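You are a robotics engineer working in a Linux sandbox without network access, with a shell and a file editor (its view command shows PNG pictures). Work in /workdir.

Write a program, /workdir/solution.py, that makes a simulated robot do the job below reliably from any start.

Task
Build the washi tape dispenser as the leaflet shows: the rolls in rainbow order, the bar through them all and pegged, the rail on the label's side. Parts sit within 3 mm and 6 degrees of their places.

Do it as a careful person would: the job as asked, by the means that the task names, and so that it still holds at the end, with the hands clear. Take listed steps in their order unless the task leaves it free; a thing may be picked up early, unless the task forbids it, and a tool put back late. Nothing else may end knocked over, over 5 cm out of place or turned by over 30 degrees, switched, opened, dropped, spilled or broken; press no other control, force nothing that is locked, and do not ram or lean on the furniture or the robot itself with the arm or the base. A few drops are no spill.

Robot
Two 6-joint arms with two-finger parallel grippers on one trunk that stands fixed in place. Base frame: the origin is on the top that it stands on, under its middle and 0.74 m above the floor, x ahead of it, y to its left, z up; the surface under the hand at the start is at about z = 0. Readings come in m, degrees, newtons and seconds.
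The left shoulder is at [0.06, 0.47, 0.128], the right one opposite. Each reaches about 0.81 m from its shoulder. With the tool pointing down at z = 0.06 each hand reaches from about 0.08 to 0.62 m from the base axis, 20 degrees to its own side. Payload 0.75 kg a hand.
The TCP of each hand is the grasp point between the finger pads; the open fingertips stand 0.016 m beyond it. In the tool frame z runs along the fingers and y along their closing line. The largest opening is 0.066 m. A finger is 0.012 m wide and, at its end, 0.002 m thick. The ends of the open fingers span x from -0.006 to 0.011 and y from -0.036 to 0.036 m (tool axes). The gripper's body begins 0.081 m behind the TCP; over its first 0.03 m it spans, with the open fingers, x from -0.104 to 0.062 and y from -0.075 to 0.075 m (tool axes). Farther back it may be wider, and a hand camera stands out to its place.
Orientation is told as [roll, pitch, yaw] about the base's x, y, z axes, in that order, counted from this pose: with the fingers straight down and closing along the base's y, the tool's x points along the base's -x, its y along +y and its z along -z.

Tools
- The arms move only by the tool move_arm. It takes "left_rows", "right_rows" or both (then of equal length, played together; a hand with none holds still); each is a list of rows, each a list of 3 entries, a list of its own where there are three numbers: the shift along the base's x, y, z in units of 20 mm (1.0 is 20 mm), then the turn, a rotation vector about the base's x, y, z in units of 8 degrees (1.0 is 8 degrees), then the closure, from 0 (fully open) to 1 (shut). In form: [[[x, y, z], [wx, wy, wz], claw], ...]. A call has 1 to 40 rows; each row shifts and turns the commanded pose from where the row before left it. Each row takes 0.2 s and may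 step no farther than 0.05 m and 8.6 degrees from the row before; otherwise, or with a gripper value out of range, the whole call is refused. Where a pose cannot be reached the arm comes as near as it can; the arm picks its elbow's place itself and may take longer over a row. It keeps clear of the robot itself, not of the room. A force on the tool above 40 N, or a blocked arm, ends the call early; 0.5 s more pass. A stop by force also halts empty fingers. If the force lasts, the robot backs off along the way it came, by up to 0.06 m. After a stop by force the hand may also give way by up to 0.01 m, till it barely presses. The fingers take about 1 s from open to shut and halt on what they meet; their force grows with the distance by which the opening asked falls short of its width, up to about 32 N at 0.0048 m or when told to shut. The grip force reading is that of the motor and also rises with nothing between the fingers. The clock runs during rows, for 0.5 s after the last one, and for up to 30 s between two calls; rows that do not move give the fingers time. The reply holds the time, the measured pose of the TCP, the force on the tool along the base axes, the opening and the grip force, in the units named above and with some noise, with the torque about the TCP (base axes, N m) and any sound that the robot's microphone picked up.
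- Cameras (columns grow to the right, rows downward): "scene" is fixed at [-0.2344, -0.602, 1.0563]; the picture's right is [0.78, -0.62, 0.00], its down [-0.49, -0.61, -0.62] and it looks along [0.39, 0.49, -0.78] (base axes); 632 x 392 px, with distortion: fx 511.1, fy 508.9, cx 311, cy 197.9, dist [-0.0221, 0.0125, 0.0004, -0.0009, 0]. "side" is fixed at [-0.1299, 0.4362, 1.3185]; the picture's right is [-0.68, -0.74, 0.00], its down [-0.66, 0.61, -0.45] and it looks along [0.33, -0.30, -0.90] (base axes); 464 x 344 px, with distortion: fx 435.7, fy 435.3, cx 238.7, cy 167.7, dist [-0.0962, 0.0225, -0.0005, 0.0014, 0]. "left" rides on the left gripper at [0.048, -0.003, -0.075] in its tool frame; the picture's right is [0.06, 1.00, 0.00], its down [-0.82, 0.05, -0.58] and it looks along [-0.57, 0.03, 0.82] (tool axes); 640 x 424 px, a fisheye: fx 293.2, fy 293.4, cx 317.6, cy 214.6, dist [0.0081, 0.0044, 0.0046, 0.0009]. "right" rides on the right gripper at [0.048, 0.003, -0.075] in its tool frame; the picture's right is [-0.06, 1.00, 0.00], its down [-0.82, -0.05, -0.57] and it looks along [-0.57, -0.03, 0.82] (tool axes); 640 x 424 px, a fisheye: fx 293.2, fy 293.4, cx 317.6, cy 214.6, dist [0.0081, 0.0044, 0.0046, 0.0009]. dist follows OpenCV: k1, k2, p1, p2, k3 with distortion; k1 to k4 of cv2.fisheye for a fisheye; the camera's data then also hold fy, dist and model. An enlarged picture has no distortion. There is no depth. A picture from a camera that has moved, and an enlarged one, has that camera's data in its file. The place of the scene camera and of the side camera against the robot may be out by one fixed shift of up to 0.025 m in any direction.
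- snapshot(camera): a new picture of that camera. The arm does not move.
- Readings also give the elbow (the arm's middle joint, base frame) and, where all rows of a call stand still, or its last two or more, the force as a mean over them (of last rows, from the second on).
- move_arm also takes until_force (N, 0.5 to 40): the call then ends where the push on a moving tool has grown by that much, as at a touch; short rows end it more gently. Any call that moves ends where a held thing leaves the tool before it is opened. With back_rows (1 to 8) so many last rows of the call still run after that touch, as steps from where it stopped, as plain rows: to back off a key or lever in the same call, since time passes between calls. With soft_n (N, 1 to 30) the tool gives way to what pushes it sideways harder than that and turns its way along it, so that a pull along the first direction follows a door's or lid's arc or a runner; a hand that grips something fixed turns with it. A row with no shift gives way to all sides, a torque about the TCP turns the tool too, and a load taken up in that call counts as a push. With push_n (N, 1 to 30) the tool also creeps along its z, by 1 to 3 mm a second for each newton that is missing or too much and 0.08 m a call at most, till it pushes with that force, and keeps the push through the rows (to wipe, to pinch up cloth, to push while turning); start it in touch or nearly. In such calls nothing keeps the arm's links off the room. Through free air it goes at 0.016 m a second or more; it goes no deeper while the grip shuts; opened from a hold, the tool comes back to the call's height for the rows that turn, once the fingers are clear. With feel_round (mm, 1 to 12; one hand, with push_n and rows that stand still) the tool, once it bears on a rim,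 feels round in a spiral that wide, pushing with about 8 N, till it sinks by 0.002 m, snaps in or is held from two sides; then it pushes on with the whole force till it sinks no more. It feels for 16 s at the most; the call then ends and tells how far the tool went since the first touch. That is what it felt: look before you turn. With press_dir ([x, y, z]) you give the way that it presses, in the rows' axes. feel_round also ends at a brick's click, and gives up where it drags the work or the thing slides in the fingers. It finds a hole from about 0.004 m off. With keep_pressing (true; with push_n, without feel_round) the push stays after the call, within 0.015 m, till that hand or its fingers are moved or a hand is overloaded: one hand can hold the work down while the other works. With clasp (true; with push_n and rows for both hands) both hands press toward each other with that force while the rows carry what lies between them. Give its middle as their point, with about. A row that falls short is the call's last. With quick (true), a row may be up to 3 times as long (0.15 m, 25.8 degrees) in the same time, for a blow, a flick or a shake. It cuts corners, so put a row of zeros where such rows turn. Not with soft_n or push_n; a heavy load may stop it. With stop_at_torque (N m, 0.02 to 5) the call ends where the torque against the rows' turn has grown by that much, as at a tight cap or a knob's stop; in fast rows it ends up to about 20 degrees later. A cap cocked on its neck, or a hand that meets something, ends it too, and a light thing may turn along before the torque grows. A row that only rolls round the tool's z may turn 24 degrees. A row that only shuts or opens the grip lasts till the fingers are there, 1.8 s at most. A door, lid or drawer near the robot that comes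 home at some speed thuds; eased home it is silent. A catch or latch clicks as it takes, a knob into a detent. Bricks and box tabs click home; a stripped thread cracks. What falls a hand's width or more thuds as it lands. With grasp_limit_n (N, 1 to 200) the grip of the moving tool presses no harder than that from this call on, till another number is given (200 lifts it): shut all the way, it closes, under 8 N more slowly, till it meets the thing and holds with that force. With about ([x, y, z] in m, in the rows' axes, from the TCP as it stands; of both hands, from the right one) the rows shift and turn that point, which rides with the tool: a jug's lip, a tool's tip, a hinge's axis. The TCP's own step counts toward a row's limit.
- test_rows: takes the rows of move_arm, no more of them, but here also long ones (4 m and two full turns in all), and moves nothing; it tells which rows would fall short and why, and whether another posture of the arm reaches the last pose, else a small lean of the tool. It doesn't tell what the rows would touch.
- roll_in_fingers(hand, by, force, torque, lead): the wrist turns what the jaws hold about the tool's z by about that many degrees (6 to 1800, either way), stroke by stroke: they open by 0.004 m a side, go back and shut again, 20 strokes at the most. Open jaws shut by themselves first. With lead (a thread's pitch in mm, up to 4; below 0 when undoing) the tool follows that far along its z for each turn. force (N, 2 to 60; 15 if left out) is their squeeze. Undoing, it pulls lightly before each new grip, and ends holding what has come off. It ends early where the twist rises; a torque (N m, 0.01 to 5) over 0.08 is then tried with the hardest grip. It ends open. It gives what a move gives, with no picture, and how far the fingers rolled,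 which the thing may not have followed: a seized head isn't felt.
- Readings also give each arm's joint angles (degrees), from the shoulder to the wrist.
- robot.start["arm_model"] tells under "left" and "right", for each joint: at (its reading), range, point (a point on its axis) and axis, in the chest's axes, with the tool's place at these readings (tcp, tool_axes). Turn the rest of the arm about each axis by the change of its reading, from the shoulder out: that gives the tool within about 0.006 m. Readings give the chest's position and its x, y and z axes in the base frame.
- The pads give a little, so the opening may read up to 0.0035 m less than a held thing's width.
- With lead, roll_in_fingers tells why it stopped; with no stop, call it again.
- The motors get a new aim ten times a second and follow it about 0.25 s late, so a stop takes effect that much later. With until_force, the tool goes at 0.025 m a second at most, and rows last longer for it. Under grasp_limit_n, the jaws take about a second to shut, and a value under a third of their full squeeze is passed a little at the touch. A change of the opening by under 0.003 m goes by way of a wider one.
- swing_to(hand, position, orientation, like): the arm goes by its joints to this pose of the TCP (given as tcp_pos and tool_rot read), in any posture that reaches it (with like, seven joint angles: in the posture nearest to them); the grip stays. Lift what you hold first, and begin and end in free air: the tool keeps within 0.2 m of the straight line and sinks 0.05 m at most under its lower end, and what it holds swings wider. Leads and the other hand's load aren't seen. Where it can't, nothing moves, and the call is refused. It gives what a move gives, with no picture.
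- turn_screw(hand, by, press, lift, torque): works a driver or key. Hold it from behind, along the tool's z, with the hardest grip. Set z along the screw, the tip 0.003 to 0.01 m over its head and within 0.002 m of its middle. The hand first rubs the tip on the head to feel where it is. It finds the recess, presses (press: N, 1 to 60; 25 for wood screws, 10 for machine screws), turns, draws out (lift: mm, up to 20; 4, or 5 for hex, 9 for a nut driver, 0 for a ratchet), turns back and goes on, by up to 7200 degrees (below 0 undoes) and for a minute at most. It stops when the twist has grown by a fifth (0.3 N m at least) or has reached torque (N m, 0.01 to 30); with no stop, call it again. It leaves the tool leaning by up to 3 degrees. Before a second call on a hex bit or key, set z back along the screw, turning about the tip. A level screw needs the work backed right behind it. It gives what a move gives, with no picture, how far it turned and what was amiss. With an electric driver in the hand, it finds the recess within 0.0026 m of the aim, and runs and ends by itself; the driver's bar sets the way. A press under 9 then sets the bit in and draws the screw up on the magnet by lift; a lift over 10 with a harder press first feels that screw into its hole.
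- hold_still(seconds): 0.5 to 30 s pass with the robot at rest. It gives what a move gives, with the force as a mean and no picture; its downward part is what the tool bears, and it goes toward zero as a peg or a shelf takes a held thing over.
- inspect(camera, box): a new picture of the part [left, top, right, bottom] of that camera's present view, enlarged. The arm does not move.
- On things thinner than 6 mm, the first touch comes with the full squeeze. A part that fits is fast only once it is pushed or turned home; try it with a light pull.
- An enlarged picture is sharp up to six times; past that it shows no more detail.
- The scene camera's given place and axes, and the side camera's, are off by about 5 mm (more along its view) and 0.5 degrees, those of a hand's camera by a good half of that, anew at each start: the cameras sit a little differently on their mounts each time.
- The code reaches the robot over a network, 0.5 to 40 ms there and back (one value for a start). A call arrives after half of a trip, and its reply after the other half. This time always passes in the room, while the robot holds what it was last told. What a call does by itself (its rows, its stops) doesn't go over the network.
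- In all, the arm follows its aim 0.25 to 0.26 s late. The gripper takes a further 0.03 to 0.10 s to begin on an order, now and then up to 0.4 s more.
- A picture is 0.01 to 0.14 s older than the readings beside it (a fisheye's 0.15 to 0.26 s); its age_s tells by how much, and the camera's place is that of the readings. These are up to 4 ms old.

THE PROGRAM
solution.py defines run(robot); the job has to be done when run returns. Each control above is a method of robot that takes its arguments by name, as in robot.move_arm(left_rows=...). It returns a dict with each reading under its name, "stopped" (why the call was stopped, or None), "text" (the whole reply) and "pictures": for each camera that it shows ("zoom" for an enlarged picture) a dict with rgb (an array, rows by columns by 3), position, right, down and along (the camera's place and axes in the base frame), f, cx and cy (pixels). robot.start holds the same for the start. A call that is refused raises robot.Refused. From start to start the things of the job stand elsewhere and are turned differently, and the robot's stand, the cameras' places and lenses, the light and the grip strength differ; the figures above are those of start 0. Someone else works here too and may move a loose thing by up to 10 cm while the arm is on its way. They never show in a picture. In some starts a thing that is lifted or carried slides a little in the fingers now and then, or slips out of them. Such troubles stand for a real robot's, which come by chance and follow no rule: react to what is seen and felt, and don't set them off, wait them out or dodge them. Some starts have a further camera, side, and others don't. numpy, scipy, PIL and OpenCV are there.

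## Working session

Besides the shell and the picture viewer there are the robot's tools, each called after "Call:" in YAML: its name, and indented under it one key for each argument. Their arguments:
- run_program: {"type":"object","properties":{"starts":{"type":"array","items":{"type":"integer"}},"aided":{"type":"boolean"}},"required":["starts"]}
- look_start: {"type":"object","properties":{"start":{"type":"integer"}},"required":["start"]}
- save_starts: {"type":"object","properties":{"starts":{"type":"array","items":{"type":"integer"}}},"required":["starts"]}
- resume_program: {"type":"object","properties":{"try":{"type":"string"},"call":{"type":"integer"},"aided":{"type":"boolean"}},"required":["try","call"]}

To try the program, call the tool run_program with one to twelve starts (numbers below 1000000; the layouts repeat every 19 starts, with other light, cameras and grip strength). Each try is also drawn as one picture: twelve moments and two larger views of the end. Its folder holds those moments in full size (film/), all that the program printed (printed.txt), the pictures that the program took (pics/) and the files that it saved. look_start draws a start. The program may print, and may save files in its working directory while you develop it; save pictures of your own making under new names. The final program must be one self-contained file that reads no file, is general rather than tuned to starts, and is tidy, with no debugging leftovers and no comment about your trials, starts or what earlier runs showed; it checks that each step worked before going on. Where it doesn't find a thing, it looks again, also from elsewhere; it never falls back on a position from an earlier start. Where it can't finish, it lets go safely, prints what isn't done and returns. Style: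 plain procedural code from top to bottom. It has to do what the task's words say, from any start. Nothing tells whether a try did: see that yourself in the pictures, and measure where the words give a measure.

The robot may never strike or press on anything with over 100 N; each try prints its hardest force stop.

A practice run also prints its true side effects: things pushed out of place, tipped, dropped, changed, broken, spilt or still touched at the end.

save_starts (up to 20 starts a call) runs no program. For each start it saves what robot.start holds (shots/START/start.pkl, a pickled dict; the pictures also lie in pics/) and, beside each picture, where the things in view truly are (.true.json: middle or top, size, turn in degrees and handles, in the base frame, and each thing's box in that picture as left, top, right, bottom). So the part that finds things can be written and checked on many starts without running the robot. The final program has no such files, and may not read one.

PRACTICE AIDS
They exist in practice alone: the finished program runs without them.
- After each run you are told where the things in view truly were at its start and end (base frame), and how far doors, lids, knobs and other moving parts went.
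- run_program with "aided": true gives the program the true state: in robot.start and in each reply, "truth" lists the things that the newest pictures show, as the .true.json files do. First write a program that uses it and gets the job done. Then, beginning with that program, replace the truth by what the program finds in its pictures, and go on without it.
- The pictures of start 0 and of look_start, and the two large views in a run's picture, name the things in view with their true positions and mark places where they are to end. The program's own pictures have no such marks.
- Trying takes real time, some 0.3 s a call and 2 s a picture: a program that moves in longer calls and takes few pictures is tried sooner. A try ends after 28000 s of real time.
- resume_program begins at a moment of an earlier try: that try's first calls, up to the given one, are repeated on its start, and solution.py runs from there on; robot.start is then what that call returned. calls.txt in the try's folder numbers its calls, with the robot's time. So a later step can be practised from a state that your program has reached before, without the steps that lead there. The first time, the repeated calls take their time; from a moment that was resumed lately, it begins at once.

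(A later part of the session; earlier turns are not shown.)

```bash
cd /workdir && ls && wc -l src/*.py
```

```text
alltruth.py
build.sh
data.py
dev.py
ed.py
exp
mont.py
pics
plot.py
runs
shots
solution.py
src
start0
t_fing.py
t_fing2.py
t_sur.py
v
  170 src/a_geom.py
   79 src/b_parts.py
   65 src/c_arm.py
  126 src/d_belief.py
  176 src/e_vision.py
  240 src/f_find.py
  115 src/g_motion.py
  971 total
```

```bash
cd /workdir && cat src/a_geom.py src/b_parts.py src/c_arm.py
```

```text
import itertools
from types import SimpleNamespace as Record

import cv2
import numpy as np
from scipy.optimize import least_squares
from scipy.spatial import ConvexHull

DEG = np.pi / 180
X, Y, Z = np.eye(3)
FAR = 30.0


# ---------------------------------------------------------------- poses

def unit(v):
    return v / (np.linalg.norm(v, axis=-1, keepdims=True) + 1e-12)


def wrap(angle):
    return (angle + np.pi) % (2 * np.pi) - np.pi


def rotation(vector):
    return cv2.Rodrigues(np.array(vector, float))[0]


def rotvec(R):
    sine = 0.5 * np.array([R[2, 1] - R[1, 2], R[0, 2] - R[2, 0], R[1, 0] - R[0, 1]])
    angle = np.arctan2(np.linalg.norm(sine), 0.5 * (np.trace(R[:3, :3]) - 1))
    if angle > 3:
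        return cv2.Rodrigues(np.ascontiguousarray(R[:3, :3]))[0].ravel()
    return unit(sine) * angle


def pose(R=np.eye(3), p=(0, 0, 0)):
    T = np.eye(4)
    T[:3, :3], T[:3, 3] = R, p
    return T


def shift(x=0.0, y=0.0, z=0.0):
    return pose(p=(x, y, z))


def turn(axis, degrees):
    return pose(rotation(axis * degrees * DEG))


def inverse(T):
    return pose(T[:3, :3].T, -T[:3, :3].T @ T[:3, 3])


def apply(T, points):
    return np.asarray(points, float) @ T[:3, :3].T + T[:3, 3]


def nudge(step):
    """The pose of a small step: three shifts, then a rotation vector."""
    return pose(rotation(step[3:]), step[:3])


def step_of(T):
    return np.r_[T[:3, 3], rotvec(T)]


def adjoint(T):
    """Carries a small step from the frame T into the frame that T is given in."""
    R, A = T[:3, :3], np.zeros((6, 6))
    A[:3, :3] = A[3:, 3:] = R
    A[:3, 3:] = np.cross(T[:3, 3], R.T).T
    return A


def gap(A, B):
    """Distance in mm and angle in degrees between two poses."""
    return np.linalg.norm(A[:3, 3] - B[:3, 3]), np.linalg.norm(rotvec(A[:3, :3].T @ B[:3, :3])) / DEG


def spread(mm, degrees):
    """A covariance of a pose from its standard deviations."""
    return np.diag(np.r_[np.ones(3) * mm, np.ones(3) * degrees * DEG] ** 2)


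# ---------------------------------------------------------------- solids and their edges

def block(x, y, z):
    return np.array(list(itertools.product(x, y, z)), float)


def circle(radius, z, corners=32, centre=(0, 0)):
    a = np.arange(corners) * 2 * np.pi / corners
    return np.c_[centre[0] + radius * np.cos(a), centre[1] + radius * np.sin(a), np.full(corners, z)]


def turned(*rings, corners=32):
    """The corners of a round solid from its rings, each a radius and a height."""
    return np.vstack([circle(radius, z, corners) for radius, z in rings])


def edge_samples(a, b, normal_1, normal_2, pitch):
    """Rows of point, direction, the two face normals and the length that the point stands for."""
    length = np.linalg.norm(b - a)
    count = max(1, round(length / pitch))
    return [np.r_[a + (b - a) * (k + 0.5) / count, (b - a) / length, normal_1, normal_2, length / count]
            for k in range(count)]


def make_shape(solids, outlines=(), pitch=3.0):
    """A shape from the corners of convex solids and from closed outlines drawn on their faces."""
    planes, rows = [], []
    for corners in solids:
        hull = ConvexHull(corners)
        planes.append(np.unique(hull.equations.round(5) + 0.0, axis=0))
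        for face, neighbours in enumerate(hull.neighbors):
            for k, other in enumerate(neighbours):
                n1, n2 = hull.equations[face, :3], hull.equations[other, :3]
                if other > face and n1 @ n2 < 0.9999:
                    rows += edge_samples(*corners[np.delete(hull.simplices[face], k)], n1, n2, pitch)
    rows = np.array(rows)
    real = np.ones(len(rows), bool)
    for a, b in ((slice(6, 9), slice(9, 12)), (slice(9, 12), slice(6, 9))):
        inward = unit(rows[:, a] * np.sum(rows[:, a] * rows[:, b], 1, keepdims=True) - rows[:, b])
        beside = rows[:, :3] + 0.05 * rows[:, a] + 0.2 * inward
        for eq in planes:
            real &= (beside @ eq[:, :3].T + eq[:, 3]).max(1) > 0
    rows = list(rows[real])
    for corners, normal in outlines:
        corners = np.array(corners, float)
        for a, b in zip(corners, np.roll(corners, -1, 0)):
            inward = unit(np.cross(normal, b - a))
            rows += edge_samples(a, b, normal, inward * np.sign(inward @ (corners.mean(0) - a)), pitch)
    corners, rows = np.vstack(solids), np.array(rows)
    low, high = corners.min(0), corners.max(0)
    return Record(solids=solids, outlines=outlines, planes=planes, edges=rows, points=np.vstack([corners, rows[:, :3]]),
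                  low=low, high=high, middle=(low + high) / 2,
                  radius=np.linalg.norm(corners - (low + high) / 2, axis=1).max())


def hidden_by(shape, eye, points, pad=-0.05):
    """Which of the lines from the eye to the points pass through the shape (all in its frame)."""
    hidden = np.zeros(len(points), bool)
    rays = points - eye
    for eq in shape.planes:
        start = eq[:, :3] @ eye + eq[:, 3] - pad
        slope = rays @ eq[:, :3].T + 1e-12
        at = -start / slope
        enter = np.where(slope < 0, at, 0).max(1).clip(0)
        leave = np.where(slope > 0, at, 1).min(1).clip(max=1)
        hidden |= enter < leave
    return hidden


def distance_to(shape, points):
    """A lower bound of the distance from a shape to the nearest of the points; below 0 inside."""
    boxed = np.maximum(shape.low - points, points - shape.high).max(1)
    points = points[boxed < FAR]
    if not len(points):
        return FAR
    return min(FAR, *((points @ eq[:, :3].T + eq[:, 3]).max(1).min() for eq in shape.planes))


def clearance(first, second):
    """The room between two lists of (shape, pose), up to FAR."""
    room = FAR
    for (a, A), (b, B) in itertools.product(first, second):
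        if np.linalg.norm(apply(A, a.middle) - apply(B, b.middle)) < a.radius + b.radius + room:
            T = inverse(B) @ A
            room = min(room, distance_to(b, apply(T, a.points)), distance_to(a, apply(inverse(T), b.points)))
    return room


# ---------------------------------------------------------------- the things of the job (mm)

RAINBOW = ('red', 'orange', 'yellow', 'green', 'blue', 'violet')
BOTH = (-1, 1)
HALF_TURNS = [turn(axis, 180) for axis in (X, Y, Z)]

BASE = make_shape(
    [block((-85, 85), (-40, 40), (7.8, 8))]
    + [block((-59, 59), (17.5 * s, 40 * s), (8, 19)) for s in BOTH]
    + [block((a * s, b * s), (-40, 40), (8, 23)) for s in BOTH for a, b in ((59, 62), (70.5, 85))]
    + [block((62 * s, 70.5 * s), (30.6 * t, 40 * t), (8, 23)) for s in BOTH for t in BOTH]
    + [np.vstack([block((x - 1.3, x + 1.3), (-14, 14), (8, 27)), block([x], (-14, 14), [30])])
       for x in range(-57, 58, 19)])
CHEEK = make_shape(
    [block((-4, 4), (-30, 30), (-29, 21)), block((-4, 4), (-30, -25), (21, 29)), block((-4, 4), (-20, 30), (21, 29))],
    [(block([4 * s], (-6.8, 6.8), (-3.5, 6.2))[[0, 1, 3, 2]], X * s) for s in BOTH], pitch=2)
ROLL = make_shape([turned((21, -7.5), (21, 7.5), corners=48)], [(circle(15.8, 7.5 * s), Z * s) for s in BOTH])
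BAR = make_shape([np.vstack([block((-86, 86), (-6, 6), (-4, 4)), block((-91, 91), (-4, 4), (-2, 2))])],
                 [(circle(3.1, 4 * t, 16, (79.2 * s, 0)), Z * t) for s in BOTH for t in BOTH], pitch=2)
PEG = make_shape([turned((6.5, 0), (6.5, 11), (4.5, 13), corners=24),
                  turned((2.5, 0), (2.5, -10), (1, -14), corners=24)], pitch=1.5)
RAIL = make_shape([block((-80, 80), (-2, 2), (-6, 10))]
                  + [block(x, (-2, 2), (-10, -6)) for x in ((-80, -71), (-61.7, 61.7), (71, 80))])
BAR_REST = make_shape([block((-70, 70), (-45, 45), (0, 6))]
                      + [block((40 * s, 50 * s), y, (6, top)) for s in BOTH
                         for y, top in (((-39, -12), 14), ((16, 23.7), 12), ((28.3, 36), 12))])
PARTS_HOLDER = make_shape([block((-105, 105), (-35, 35), (0, 6))]
                          + [block(x, (-35, 35), (6, 22)) for x in ((-105, -79.5), (-70.5, -24.5), (-15.5, 105))])
ROLL_HOLDER = make_shape([block((-150, 150), (-30, 30), (0, 7))]
                         + [block((-150, 150), (15 * s, 29 * s), (7, 14)) for s in BOTH], pitch=5)
LEAFLET = make_shape([np.vstack([block((-210, 210), (-96, 96), [0]), block((-210, 210), [0], [265])])], pitch=10)

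# Each material's colour as ln(R/G), ln(B/G) and ln(G), less the table's: the means, then the deviations.
MATERIALS = {
    'table': ((0, 0, -0.15), (0.04, 0.045, 0.4)),
    'black': ((0.13, 0.15, -1.5), (0.07, 0.08, 0.5)),
    'white': ((0.15, 0.16, 0.35), (0.05, 0.06, 0.35)),
    'dark wood': ((0.45, -0.05, -0.95), (0.15, 0.14, 0.45)),
    'light wood': ((0.33, -0.2, 0.1), (0.08, 0.09, 0.4)),
    'brass': ((0.41, -0.7, -0.1), (0.12, 0.35, 0.5)),
    'red': ((0.99, 0.02, -0.6), (0.18, 0.1, 0.5)),
    'orange': ((0.64, -0.61, -0.1), (0.1, 0.2, 0.45)),
    'yellow': ((0.31, -0.72, 0.2), (0.06, 0.2, 0.45)),
    'green': ((-0.28, -0.34, 0), (0.12, 0.12, 0.45)),
    'blue': ((-0.26, 0.56, -0.2), (0.17, 0.14, 0.45)),
    'violet': ((0.46, 0.64, -0.5), (0.1, 0.17, 0.45)),
}


def make_kind(shape, material, rests, same=(), twins=(), yaws=360, polished=False):
    """rests: how it may lie, as (pose, doubt in height, doubt in tilt); same, twins: turns that leave it
    quite or nearly alike; yaws: the turn about the vertical after which it looks alike."""
    return Record(shape=shape, material=material, rests=rests, same=[np.eye(4), *same], twins=twins, yaws=yaws,
                  polished=polished)


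def kinds_of_things():
    over = turn(Y, 90)
    spins = [turn(Z, a) for a in range(15, 360, 15)]
    kinds = {'base': make_kind(BASE, 'dark wood', [(shift(), 0.1, 0.1)], yaws=180)}
    kinds |= {colour + ' roll': make_kind(
        ROLL, colour, [(shift(z=27) @ over, 4, 2), (shift(z=14), 8, 3), (shift(z=27) @ turn(Y, 35), 8, 20),
                       (shift(z=27) @ turn(Y, -35), 8, 20)], same=spins, yaws=180) for colour in RAINBOW}
    kinds['roll holder'] = make_kind(ROLL_HOLDER, 'light wood', [(shift(), 0.1, 0.1)], yaws=180)
    kinds['bar'] = make_kind(BAR, 'light wood', [(shift(z=18), 0.3, 0.3), (shift(z=4), 0.3, 0.3),
                                                 (shift(z=6) @ turn(X, 90), 0.3, 0.3)], same=HALF_TURNS, yaws=180)
    kinds['first cheek'] = kinds['second cheek'] = make_kind(
        CHEEK, 'light wood', [(shift(z=35), 1, 1), (shift(z=4) @ over, 1, 1)], yaws=180,
        twins=[turn(X, a) @ turn(Z, b) for a in (0, 90, 180, 270) for b in (0, 180)][1:])
    kinds['rail'] = make_kind(RAIL, 'white', [(shift(z=16), 0.3, 1), (shift(z=2) @ turn(X, 90), 1, 1)],
                              same=HALF_TURNS[2:], twins=HALF_TURNS[:1], yaws=180, polished=True)
    kinds['parts holder'] = make_kind(PARTS_HOLDER, 'dark wood', [(shift(), 0.1, 0.1)], twins=HALF_TURNS[2:], yaws=180)
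    kinds['bar rest'] = make_kind(BAR_REST, 'dark wood', [(shift(), 0.1, 0.1)], twins=HALF_TURNS[2:], yaws=180)
    kinds['first peg'] = kinds['second peg'] = make_kind(
        PEG, 'brass', [(shift(z=6.5) @ over, 0.5, 3), (shift(z=14), 0.5, 3), (shift(z=13) @ turn(Y, 180), 0.5, 3)],
        same=spins)
    return kinds


# ---------------------------------------------------------------- the arms

UPPER_ARM, FOREARM, HAND = np.hypot(300, 60), 300.0, 199.8
JOINT_LOW = np.array([-170, -85, 14, -150, 15, -166]) * DEG
JOINT_HIGH = np.array([170, 78, 160, 150, 121, 166]) * DEG
OPENING, FINGERTIP = 66.0, 16.0

PADS = shift(x=3.2, z=10)
FINGERS = {s: make_shape([np.vstack([block((-1.4, 8.6), (0, 1.55 * s), [FINGERTIP]),
                                     block((-23, 20.7), (5.9 * s, 27.8 * s), [-44]),
                                     block((-23, 21), (6.5 * s, 28 * s), [-54]),
                                     block((-16, 16), (6.5 * s, 28 * s), [-81])])], pitch=2) for s in BOTH}
PALM = make_shape([block((-24, 24), (-75, 75), (-112, -81)), block((20, 63), (-18, 18), (-100, -68)),
                   block((-112, -20), (-25, 25), (-160, -102)), block((-40, 32), (-36, 36), (-235, -100))], pitch=8)
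MAST = make_shape([turned((48, 0), (48, 40), corners=12), turned((35, 40), (35, 700), corners=12)], pitch=10)
SHOULDER = make_shape([turned((100, 0), (100, 12), corners=12), turned((70, 12), (70, 170), corners=12)], pitch=10)


def forward(arm, q):
    """The tool's pose at these joint angles, and the step in its own frame that each joint gives it."""
    waist = rotation(Z * q[0])
    elbow = arm.shoulder + UPPER_ARM * waist @ rotation(Y * q[1])[:, 2]
    forearm = waist @ rotation(Y * (q[1] + q[2])) @ rotation(Z * q[3])
    wrist = elbow + FOREARM * forearm[:, 2]
    R = forearm @ rotation(Y * q[4]) @ rotation(Z * q[5])
    tcp = wrist + HAND * R[:, 2]
    axes = np.array([Z, waist[:, 1], waist[:, 1], forearm[:, 2], forearm[:, 1], R[:, 2]])
    levers = tcp - np.array([arm.shoulder, arm.shoulder, elbow, wrist, wrist, wrist])
    return pose(R, tcp), np.c_[np.cross(axes, levers) @ R, axes @ R].T


def joints_for(arm, T):
    """The joint angles, elbow up, for one tool pose or a stack of them."""
    wrist = T[..., :3, 3] - HAND * T[..., :3, 2] - arm.shoulder
    waist, out = np.arctan2(wrist[..., 1], wrist[..., 0]), np.hypot(wrist[..., 0], wrist[..., 1])
    span = out ** 2 + wrist[..., 2] ** 2
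    elbow = np.arccos(np.clip((span - UPPER_ARM ** 2 - FOREARM ** 2) / (2 * UPPER_ARM * FOREARM), -1, 1))
    lift = np.arctan2(out, wrist[..., 2]) - np.arctan2(FOREARM * np.sin(elbow), UPPER_ARM + FOREARM * np.cos(elbow))
    c, s, C, S = (f(a)[..., None] for a in (waist, lift + elbow) for f in (np.cos, np.sin))
    ahead, y = c * T[..., 0, :3] + s * T[..., 1, :3], c * T[..., 1, :3] - s * T[..., 0, :3]
    x, z = C * ahead - S * T[..., 2, :3], S * ahead + C * T[..., 2, :3]
    return np.stack([waist, lift, elbow, np.arctan2(y[..., 2], x[..., 2]), np.arccos(np.clip(z[..., 2], -1, 1)),
                     np.arctan2(z[..., 1], -z[..., 0])], -1)


def joint_room(q):
    """Degrees to the nearest joint limit."""
    return np.minimum(q - JOINT_LOW, JOINT_HIGH - q).min(-1) / DEG


def fingers_at(T, width):
    return [(FINGERS[s], T @ shift(y=s * width / 2)) for s in BOTH]


def read_pose(reading, side):
    roll, pitch, yaw = reading[side + '_tool_rot']
    return (shift(*np.multiply(reading[side + '_tcp_pos'], 1000))
            @ turn(Z, yaw) @ turn(Y, pitch) @ turn(X, roll) @ turn(Y, 180))


def camera_pose(picture):
    u, _, v = np.linalg.svd(np.c_[picture['right'], picture['down'], picture['along']])
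    return pose(u @ v, np.multiply(picture['position'], 1000))
```

```bash
cd /workdir && cat src/d_belief.py src/e_vision.py
```

```text
# ---------------------------------------------------------------- where things are: one Kalman filter
# Its state holds each arm's joint offsets, the bend of each hand, each camera's seat and each thing's pose
# in its parent, which is the room, a hand or the base.

BEND = spread(1.0, 0.4)


def add_frame(job, cov, **fields):
    size = len(job.cov)
    job.cov = np.pad(job.cov, (0, 6))
    job.cov[size:, size:] = cov
    job.frames.append(Record(at=slice(size, size + 6), **fields))
    return job.frames[-1]


def make_job(robot):
    start = robot.start
    job = Record(robot=robot, reading=start, cov=np.zeros((0, 0)), frames=[], arms=[], things={},
                 palette=make_palette(), fixtures={'mast': (MAST, shift())})
    for side in ('left', 'right'):
        shoulder = 1000 * np.add(start['arm_model'][side]['point'][1], start['chest position'])
        T = read_pose(start, side)
        arm = add_frame(job, np.diag(np.array([1.2, 1.2, 1.2, 2.5, 2.5, 2.5]) * DEG) ** 2, side=side, parent=None,
                        shoulder=shoulder, offset=np.zeros(6), width=OPENING, claw=0.0, aim=T, sag=np.zeros(6),
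                        lens=start['pictures'][side], table=None, held=None)
        arm.q = joints_for(arm, T)
        arm.tool = add_frame(job, BEND, parent=arm, T=shift())
        arm.camera = add_frame(job, spread(3, 0.25), parent=arm.tool, T=inverse(T) @ camera_pose(arm.lens))
        job.arms.append(arm)
        job.fixtures[side] = (SHOULDER, shift(*shoulder[:2]))
    for name, kind in kinds_of_things().items():
        job.things[name] = add_frame(job, 0, name=name, parent=None, T=shift(), found=False, missed=False,
                                     **vars(kind))
    return job


def is_arm(frame):
    return hasattr(frame, 'offset')


def other_arm(job, arm):
    return job.arms[arm is job.arms[0]]


def found_things(job):
    return [thing for thing in job.things.values() if thing.found]


def world(frame):
    if frame is None:
        return shift()
    return forward(frame, frame.q + frame.offset)[0] if is_arm(frame) else world(frame.parent) @ frame.T


def sensitivity(job, frame):
    """How the filter's state moves a frame, as a step in the frame's own axes."""
    G = np.zeros((6, len(job.cov)))
    if is_arm(frame):
        G[:, frame.at] = forward(frame, frame.q + frame.offset)[1]
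    elif frame is not None:
        G = adjoint(inverse(frame.T)) @ sensitivity(job, frame.parent)
        if frame.at is not None:
            G[:, frame.at] += np.eye(6)
    return G


def relative(job, frame, origin):
    """A frame's pose as seen from another, and how the state moves it there."""
    T = inverse(world(origin)) @ world(frame)
    return T, sensitivity(job, frame) - adjoint(inverse(T)) @ sensitivity(job, origin)


def set_joints(job, arm, q):
    """Takes new joint readings; the hand's bend is forgotten as the posture changes."""
    keep = np.exp(-0.004 - np.linalg.norm(q - arm.q) / (60 * DEG))
    at, arm.q = arm.tool.at, q
    arm.tool.T = nudge(keep * step_of(arm.tool.T))
    job.cov[at] *= keep
    job.cov[:, at] *= keep
    job.cov[at, at] += (1 - keep ** 2) * BEND


def doubt_in(axes, frame, mm, degrees):
    """A covariance given about some axes of the room, as one of the frame's own step."""
    A = adjoint(inverse(world(frame)) @ axes)
    return A @ spread(np.array(mm), np.array(degrees)) @ A.T


def level_doubt(frame, mm, degrees):
    return doubt_in(shift(*world(frame)[:3, 3]), frame, mm, degrees)


def put_frame(job, frame, parent, T):
    """Sets a frame anew at a pose in the room, with no doubt yet."""
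    frame.parent, frame.T = parent, inverse(world(parent)) @ T
    job.cov[frame.at] = job.cov[:, frame.at] = 0


def loosen(job, frame, cov):
    job.cov[frame.at, frame.at] += cov


def absorb(job, H, fit):
    """Corrects the state by a measurement in information form."""
    across = job.cov @ H.T
    gain = across @ np.linalg.inv(fit.information @ H @ across + np.eye(6))
    step = gain @ fit.pull
    job.cov -= gain @ fit.information @ across.T
    job.cov = (job.cov + job.cov.T) / 2
    for frame in job.frames:
        if is_arm(frame):
            frame.offset = frame.offset + step[frame.at]
        else:
            frame.T = frame.T @ nudge(step[frame.at])


def saved_belief(job):
    return job.cov.copy(), [dict(vars(frame)) for frame in job.frames]


def restore_belief(job, saved):
    job.cov = saved[0].copy()
    for frame, fields in zip(job.frames, saved[1]):
        vars(frame).update(fields)


# ---------------------------------------------------------------- pictures and colours

TONE_LOW, TONE_STEP, TONE_COUNT = np.array([-1.0, -1.8, -2.8]), np.array([0.025, 0.025, 0.2]), (104, 120, 20)


def make_palette():
    """For each material, a table of how likely each tone is to be of it."""
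    tones = TONE_LOW + TONE_STEP * (np.indices(TONE_COUNT).reshape(3, -1).T + 0.5)
    density = {name: (1 + np.sum(((tones - mean) / deviation) ** 2, 1) / 8) ** -5.5 / np.prod(deviation)
               for name, (mean, deviation) in MATERIALS.items()}
    total = sum(density.values()) + 0.3
    alike = {'brass': density['yellow'] + 0.8 * density['orange'], 'yellow': density['brass'],
             'orange': 0.8 * density['brass']}
    return {name: (density[name] / (total - alike.get(name, 0))).astype(np.float32) for name in density}


def tones_of(rgb):
    light = np.log(rgb + np.float32(6))
    return np.stack([light[..., 0] - light[..., 1], light[..., 2] - light[..., 1], light[..., 1]], -1)


def table_tone(views):
    """The tone of the green table top in one camera's views, which sets that camera's white balance."""
    tones = np.vstack([tones_of(view.rgb[::6, ::6]).reshape(-1, 3) for view in views])
    tones = tones[(tones[:, 2] > 4) & (tones[:, 0] + tones[:, 1] < -0.2) & (tones[:, 0] < 0.05)]
    middle = np.median(tones, 0)
    for reach in (0.12, 0.08, 0.05):
        middle = np.median(tones[np.linalg.norm(tones[:, :2] - middle[:2], axis=1) < reach], 0)
    return middle


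def make_view(job, arm, picture):
    return Record(arm=arm, rgb=cv2.GaussianBlur(np.float32(picture['rgb']), (0, 0), 0.7), f=picture['f'],
                  centre=np.array([picture['cx'], picture['cy']]), joints=[each.q for each in job.arms], cells=None)


def likeness(job, view, material):
    """How likely each pixel is to show the material."""
    if view.cells is None:
        cells = (tones_of(cv2.GaussianBlur(view.rgb, (0, 0), 0.8)) - view.arm.table - TONE_LOW) / TONE_STEP
        view.cells = np.ravel_multi_index(tuple(np.moveaxis(cells.astype(int), -1, 0)), TONE_COUNT, mode='clip')
    return job.palette[material][view.cells]


def project(view, points):
    return view.centre + view.f * points[..., :2] / np.maximum(points[..., 2:], 1)


def in_frame(view, points, border=0):
    pixels = project(view, points)
    return (points[..., 2] > 10) & np.all((pixels > border) & (pixels < np.array(view.rgb.shape[1::-1]) - 1 - border), -1)


def sample(image, pixels):
    pixels = np.float32(pixels)
    return cv2.remap(image, pixels[..., 0], pixels[..., 1], cv2.INTER_LINEAR, borderMode=cv2.BORDER_REPLICATE)


def blockers_of(job, view, thing):
    """All that may hide a thing, as (shape, pose in the camera, margin)."""
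    to_camera = inverse(world(view.arm.camera))
    blockers = [(each.shape, to_camera @ world(each), 0.5) for each in found_things(job) if each is not thing]
    blockers += [(shape, to_camera @ T, 8) for shape, T in job.fixtures.values()]
    for arm in job.arms:
        tool, margin = to_camera @ world(arm.tool), 0.5 if arm is view.arm else 2.5
        blockers += [(shape, T, margin) for shape, T in fingers_at(tool, arm.width)]
        if arm is not view.arm:
            blockers.append((PALM, tool, 8))
    return blockers


def unblocked(points, blockers):
    """Which points, given in the camera's frame, it can see."""
    free = np.ones(len(points), bool)
    rays = unit(points)
    for shape, T, margin in blockers:
        middle = apply(T, shape.middle)
        near = free & (middle @ middle - np.maximum(rays @ middle, 0) ** 2 < (shape.radius + margin) ** 2)
        if near.any():
            back = inverse(T)
            free[near] = ~hidden_by(shape, back[:3, 3], apply(back, points[near]), margin)
    return free


# ---------------------------------------------------------------- fitting a shape's edges to a picture

def visible_edges(view, thing, T, blockers):
    """The edge points that show at the pose T in the camera: their pixels, outward normals and how a step of
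    the pose moves them. Of polished steel only the upward face shows, for the others mirror what is near."""
    rows, eye = thing.shape.edges, inverse(T)[:3, 3]
    fronts = [np.sum((eye - rows[:, :3]) * rows[:, k:k + 3], 1) > 0 for k in (6, 9)]
    if thing.polished:
        up = (world(view.arm.camera) @ T)[2, :3]
        fronts = [front & (rows[:, k:k + 3] @ up > 0.6) for front, k in zip(fronts, (6, 9))]
    outline = fronts[0] != fronts[1]
    points = apply(T, rows[:, :3])
    shown = (outline | fronts[0] & (np.sum(rows[:, 6:9] * rows[:, 9:12], 1) < 0.6)) & in_frame(view, points, 4)
    shown[shown] = ~hidden_by(thing.shape, eye, rows[shown, :3])
    shown[shown] = unblocked(points[shown], blockers)
    rows, points = rows[shown], points[shown]
    pixels = project(view, points)
    along = unit(project(view, points + 0.1 * rows[:, 3:6] @ T[:3, :3].T) - pixels)
    normals = np.c_[along[:, 1], -along[:, 0]]
    front, back = (np.where(fronts[k][shown, None], rows[:, 6:9], rows[:, 9:12]) for k in (0, 1))
    outward = unit(back - front * np.sum(front * back, 1, keepdims=True))
    normals[np.sum((project(view, points + 0.1 * outward @ T[:3, :3].T) - pixels) * normals, 1) < 0] *= -1
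    scale = view.f / points[:, 2]
    slope = scale[:, None] * np.c_[normals, -np.sum(normals * points[:, :2], 1) / points[:, 2]] @ T[:3, :3]
    length = rows[:, 12] * np.linalg.norm(np.cross(rows[:, 3:6], unit(eye - rows[:, :3])), axis=1)
    return Record(pixels=pixels, normals=normals, along=along, outline=outline[shown], scale=scale, length=length,
                  J=np.c_[slope, np.cross(rows[:, :3], slope)])


def edge_matches(view, edges, reach, like):
    """For each edge point the best four steps in the picture along its normal: their offsets and weights."""
    offsets = np.arange(-reach - 3, reach + 4.0)
    pixels = edges.pixels[:, None] + edges.normals[:, None] * offsets[:, None]
    profile = np.sqrt(sum(sample(view.rgb, pixels + k * edges.along[:, None]) for k in (-1.5, 0, 1.5)) / 3 + 10)
    change = profile[:, 2:] - profile[:, :-2]
    grey = change.mean(2)
    steep = np.sqrt(grey ** 2 + 3 * np.sum((change - grey[..., None]) ** 2, 2))
    before, here, after = steep[:, 1:-3], steep[:, 2:-2], steep[:, 3:-1]
    at = offsets[3:-3] + np.clip(0.5 * (before - after) / np.minimum(before - 2 * here + after, -1e-6), -0.5, 0.5)
    own = sample(like, pixels)
    inside, outside = own[:, :-6], own[:, 6:]
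    weight = ((here >= before) & (here > after)) * np.clip((here - 0.1) / 0.4, 0, 1)
    weight *= np.where(edges.outline[:, None], (0.1 + 0.9 * inside) * (1 - 0.65 * outside),
                       0.3 * np.minimum(inside, outside))
    best = np.argsort(-weight, 1)[:, :4]
    return np.take_along_axis(at, best, 1), np.take_along_axis(weight, best, 1)


def best_start(edges, at, weight, cov, blur):
    """Of many steps drawn from the prior, the one that puts most edge points near a match."""
    draws = np.random.default_rng(0).normal(size=(1500, 6)) * np.linspace(0, 1.7, 1500)[:, None] ** 0.5
    steps = draws @ np.linalg.cholesky(cov).T
    some = slice(None, None, len(at) // 120 + 1)
    miss = np.float32(at[some] - (steps @ edges.J[some].T)[..., None]) / np.float32(blur)
    votes = (np.float32(weight[some]) / (1 + miss ** 2)).max(2) @ edges.length[some] / edges.length[some].sum()
    return steps[np.argmax(votes - 0.002 * np.sum(draws ** 2, 1))]


def fit_edges(job, view, thing, prior, cov, blockers):
    """Fits a thing's pose in the camera to the picture, from coarse to fine. None if too little of it shows."""
    like, T = likeness(job, view, thing.material), prior
    cov = cov + spread(0.02, 0.02)
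    firmness, reach = np.linalg.inv(cov), None
    for stage in range(6):
        edges = visible_edges(view, thing, T, blockers)
        if edges.length[edges.outline].sum() < 12:
            return None
        widest = 3 * np.sqrt(np.sum(edges.J @ cov * edges.J, 1).max())
        reach = int(np.clip(widest, 5, 80)) if stage == 0 else max(reach // 3, 3)
        at, weight = edge_matches(view, edges, reach, like)
        noise = np.hypot(0.5, 0.12 * edges.scale)
        step = best_start(edges, at, weight, cov, reach / 8) if stage == 0 and reach > 6 else np.zeros(6)
        gone = step_of(inverse(prior) @ T)
        for blur in np.geomspace(reach / 4, reach / 12, 6):
            sigma = np.hypot(noise, blur)[:, None]
            miss = at - (edges.J @ step)[:, None]
            share = weight * np.exp(-0.5 * (miss / sigma) ** 2)
            share /= share.sum(1, keepdims=True) + 0.06
            trust = share * (edges.length / 4)[:, None] / np.minimum(sigma, 3) ** 2
            information = (edges.J.T * trust.sum(1)) @ edges.J
            pull = edges.J.T @ np.sum(trust * miss, 1) + information @ (gone + step)
            step = np.linalg.solve(information + firmness, pull) - gone
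        T = prior @ nudge(gone + step)
        if reach == 3:
            break
    rim, met = edges.length * edges.outline, share.sum(1)
    inside, outside = sample(like, edges.pixels[:, None] + edges.normals[:, None] * np.array([[-2.5], [3]])).T
    return Record(T=T, information=information, pull=pull, length=rim.sum(), support=rim @ met / rim.sum(),
                  colour=rim @ inside / rim.sum(), contrast=rim @ (inside - outside) / rim.sum(),
                  evidence=edges.length @ (met - 0.5) + rim @ (inside - 0.5))
```

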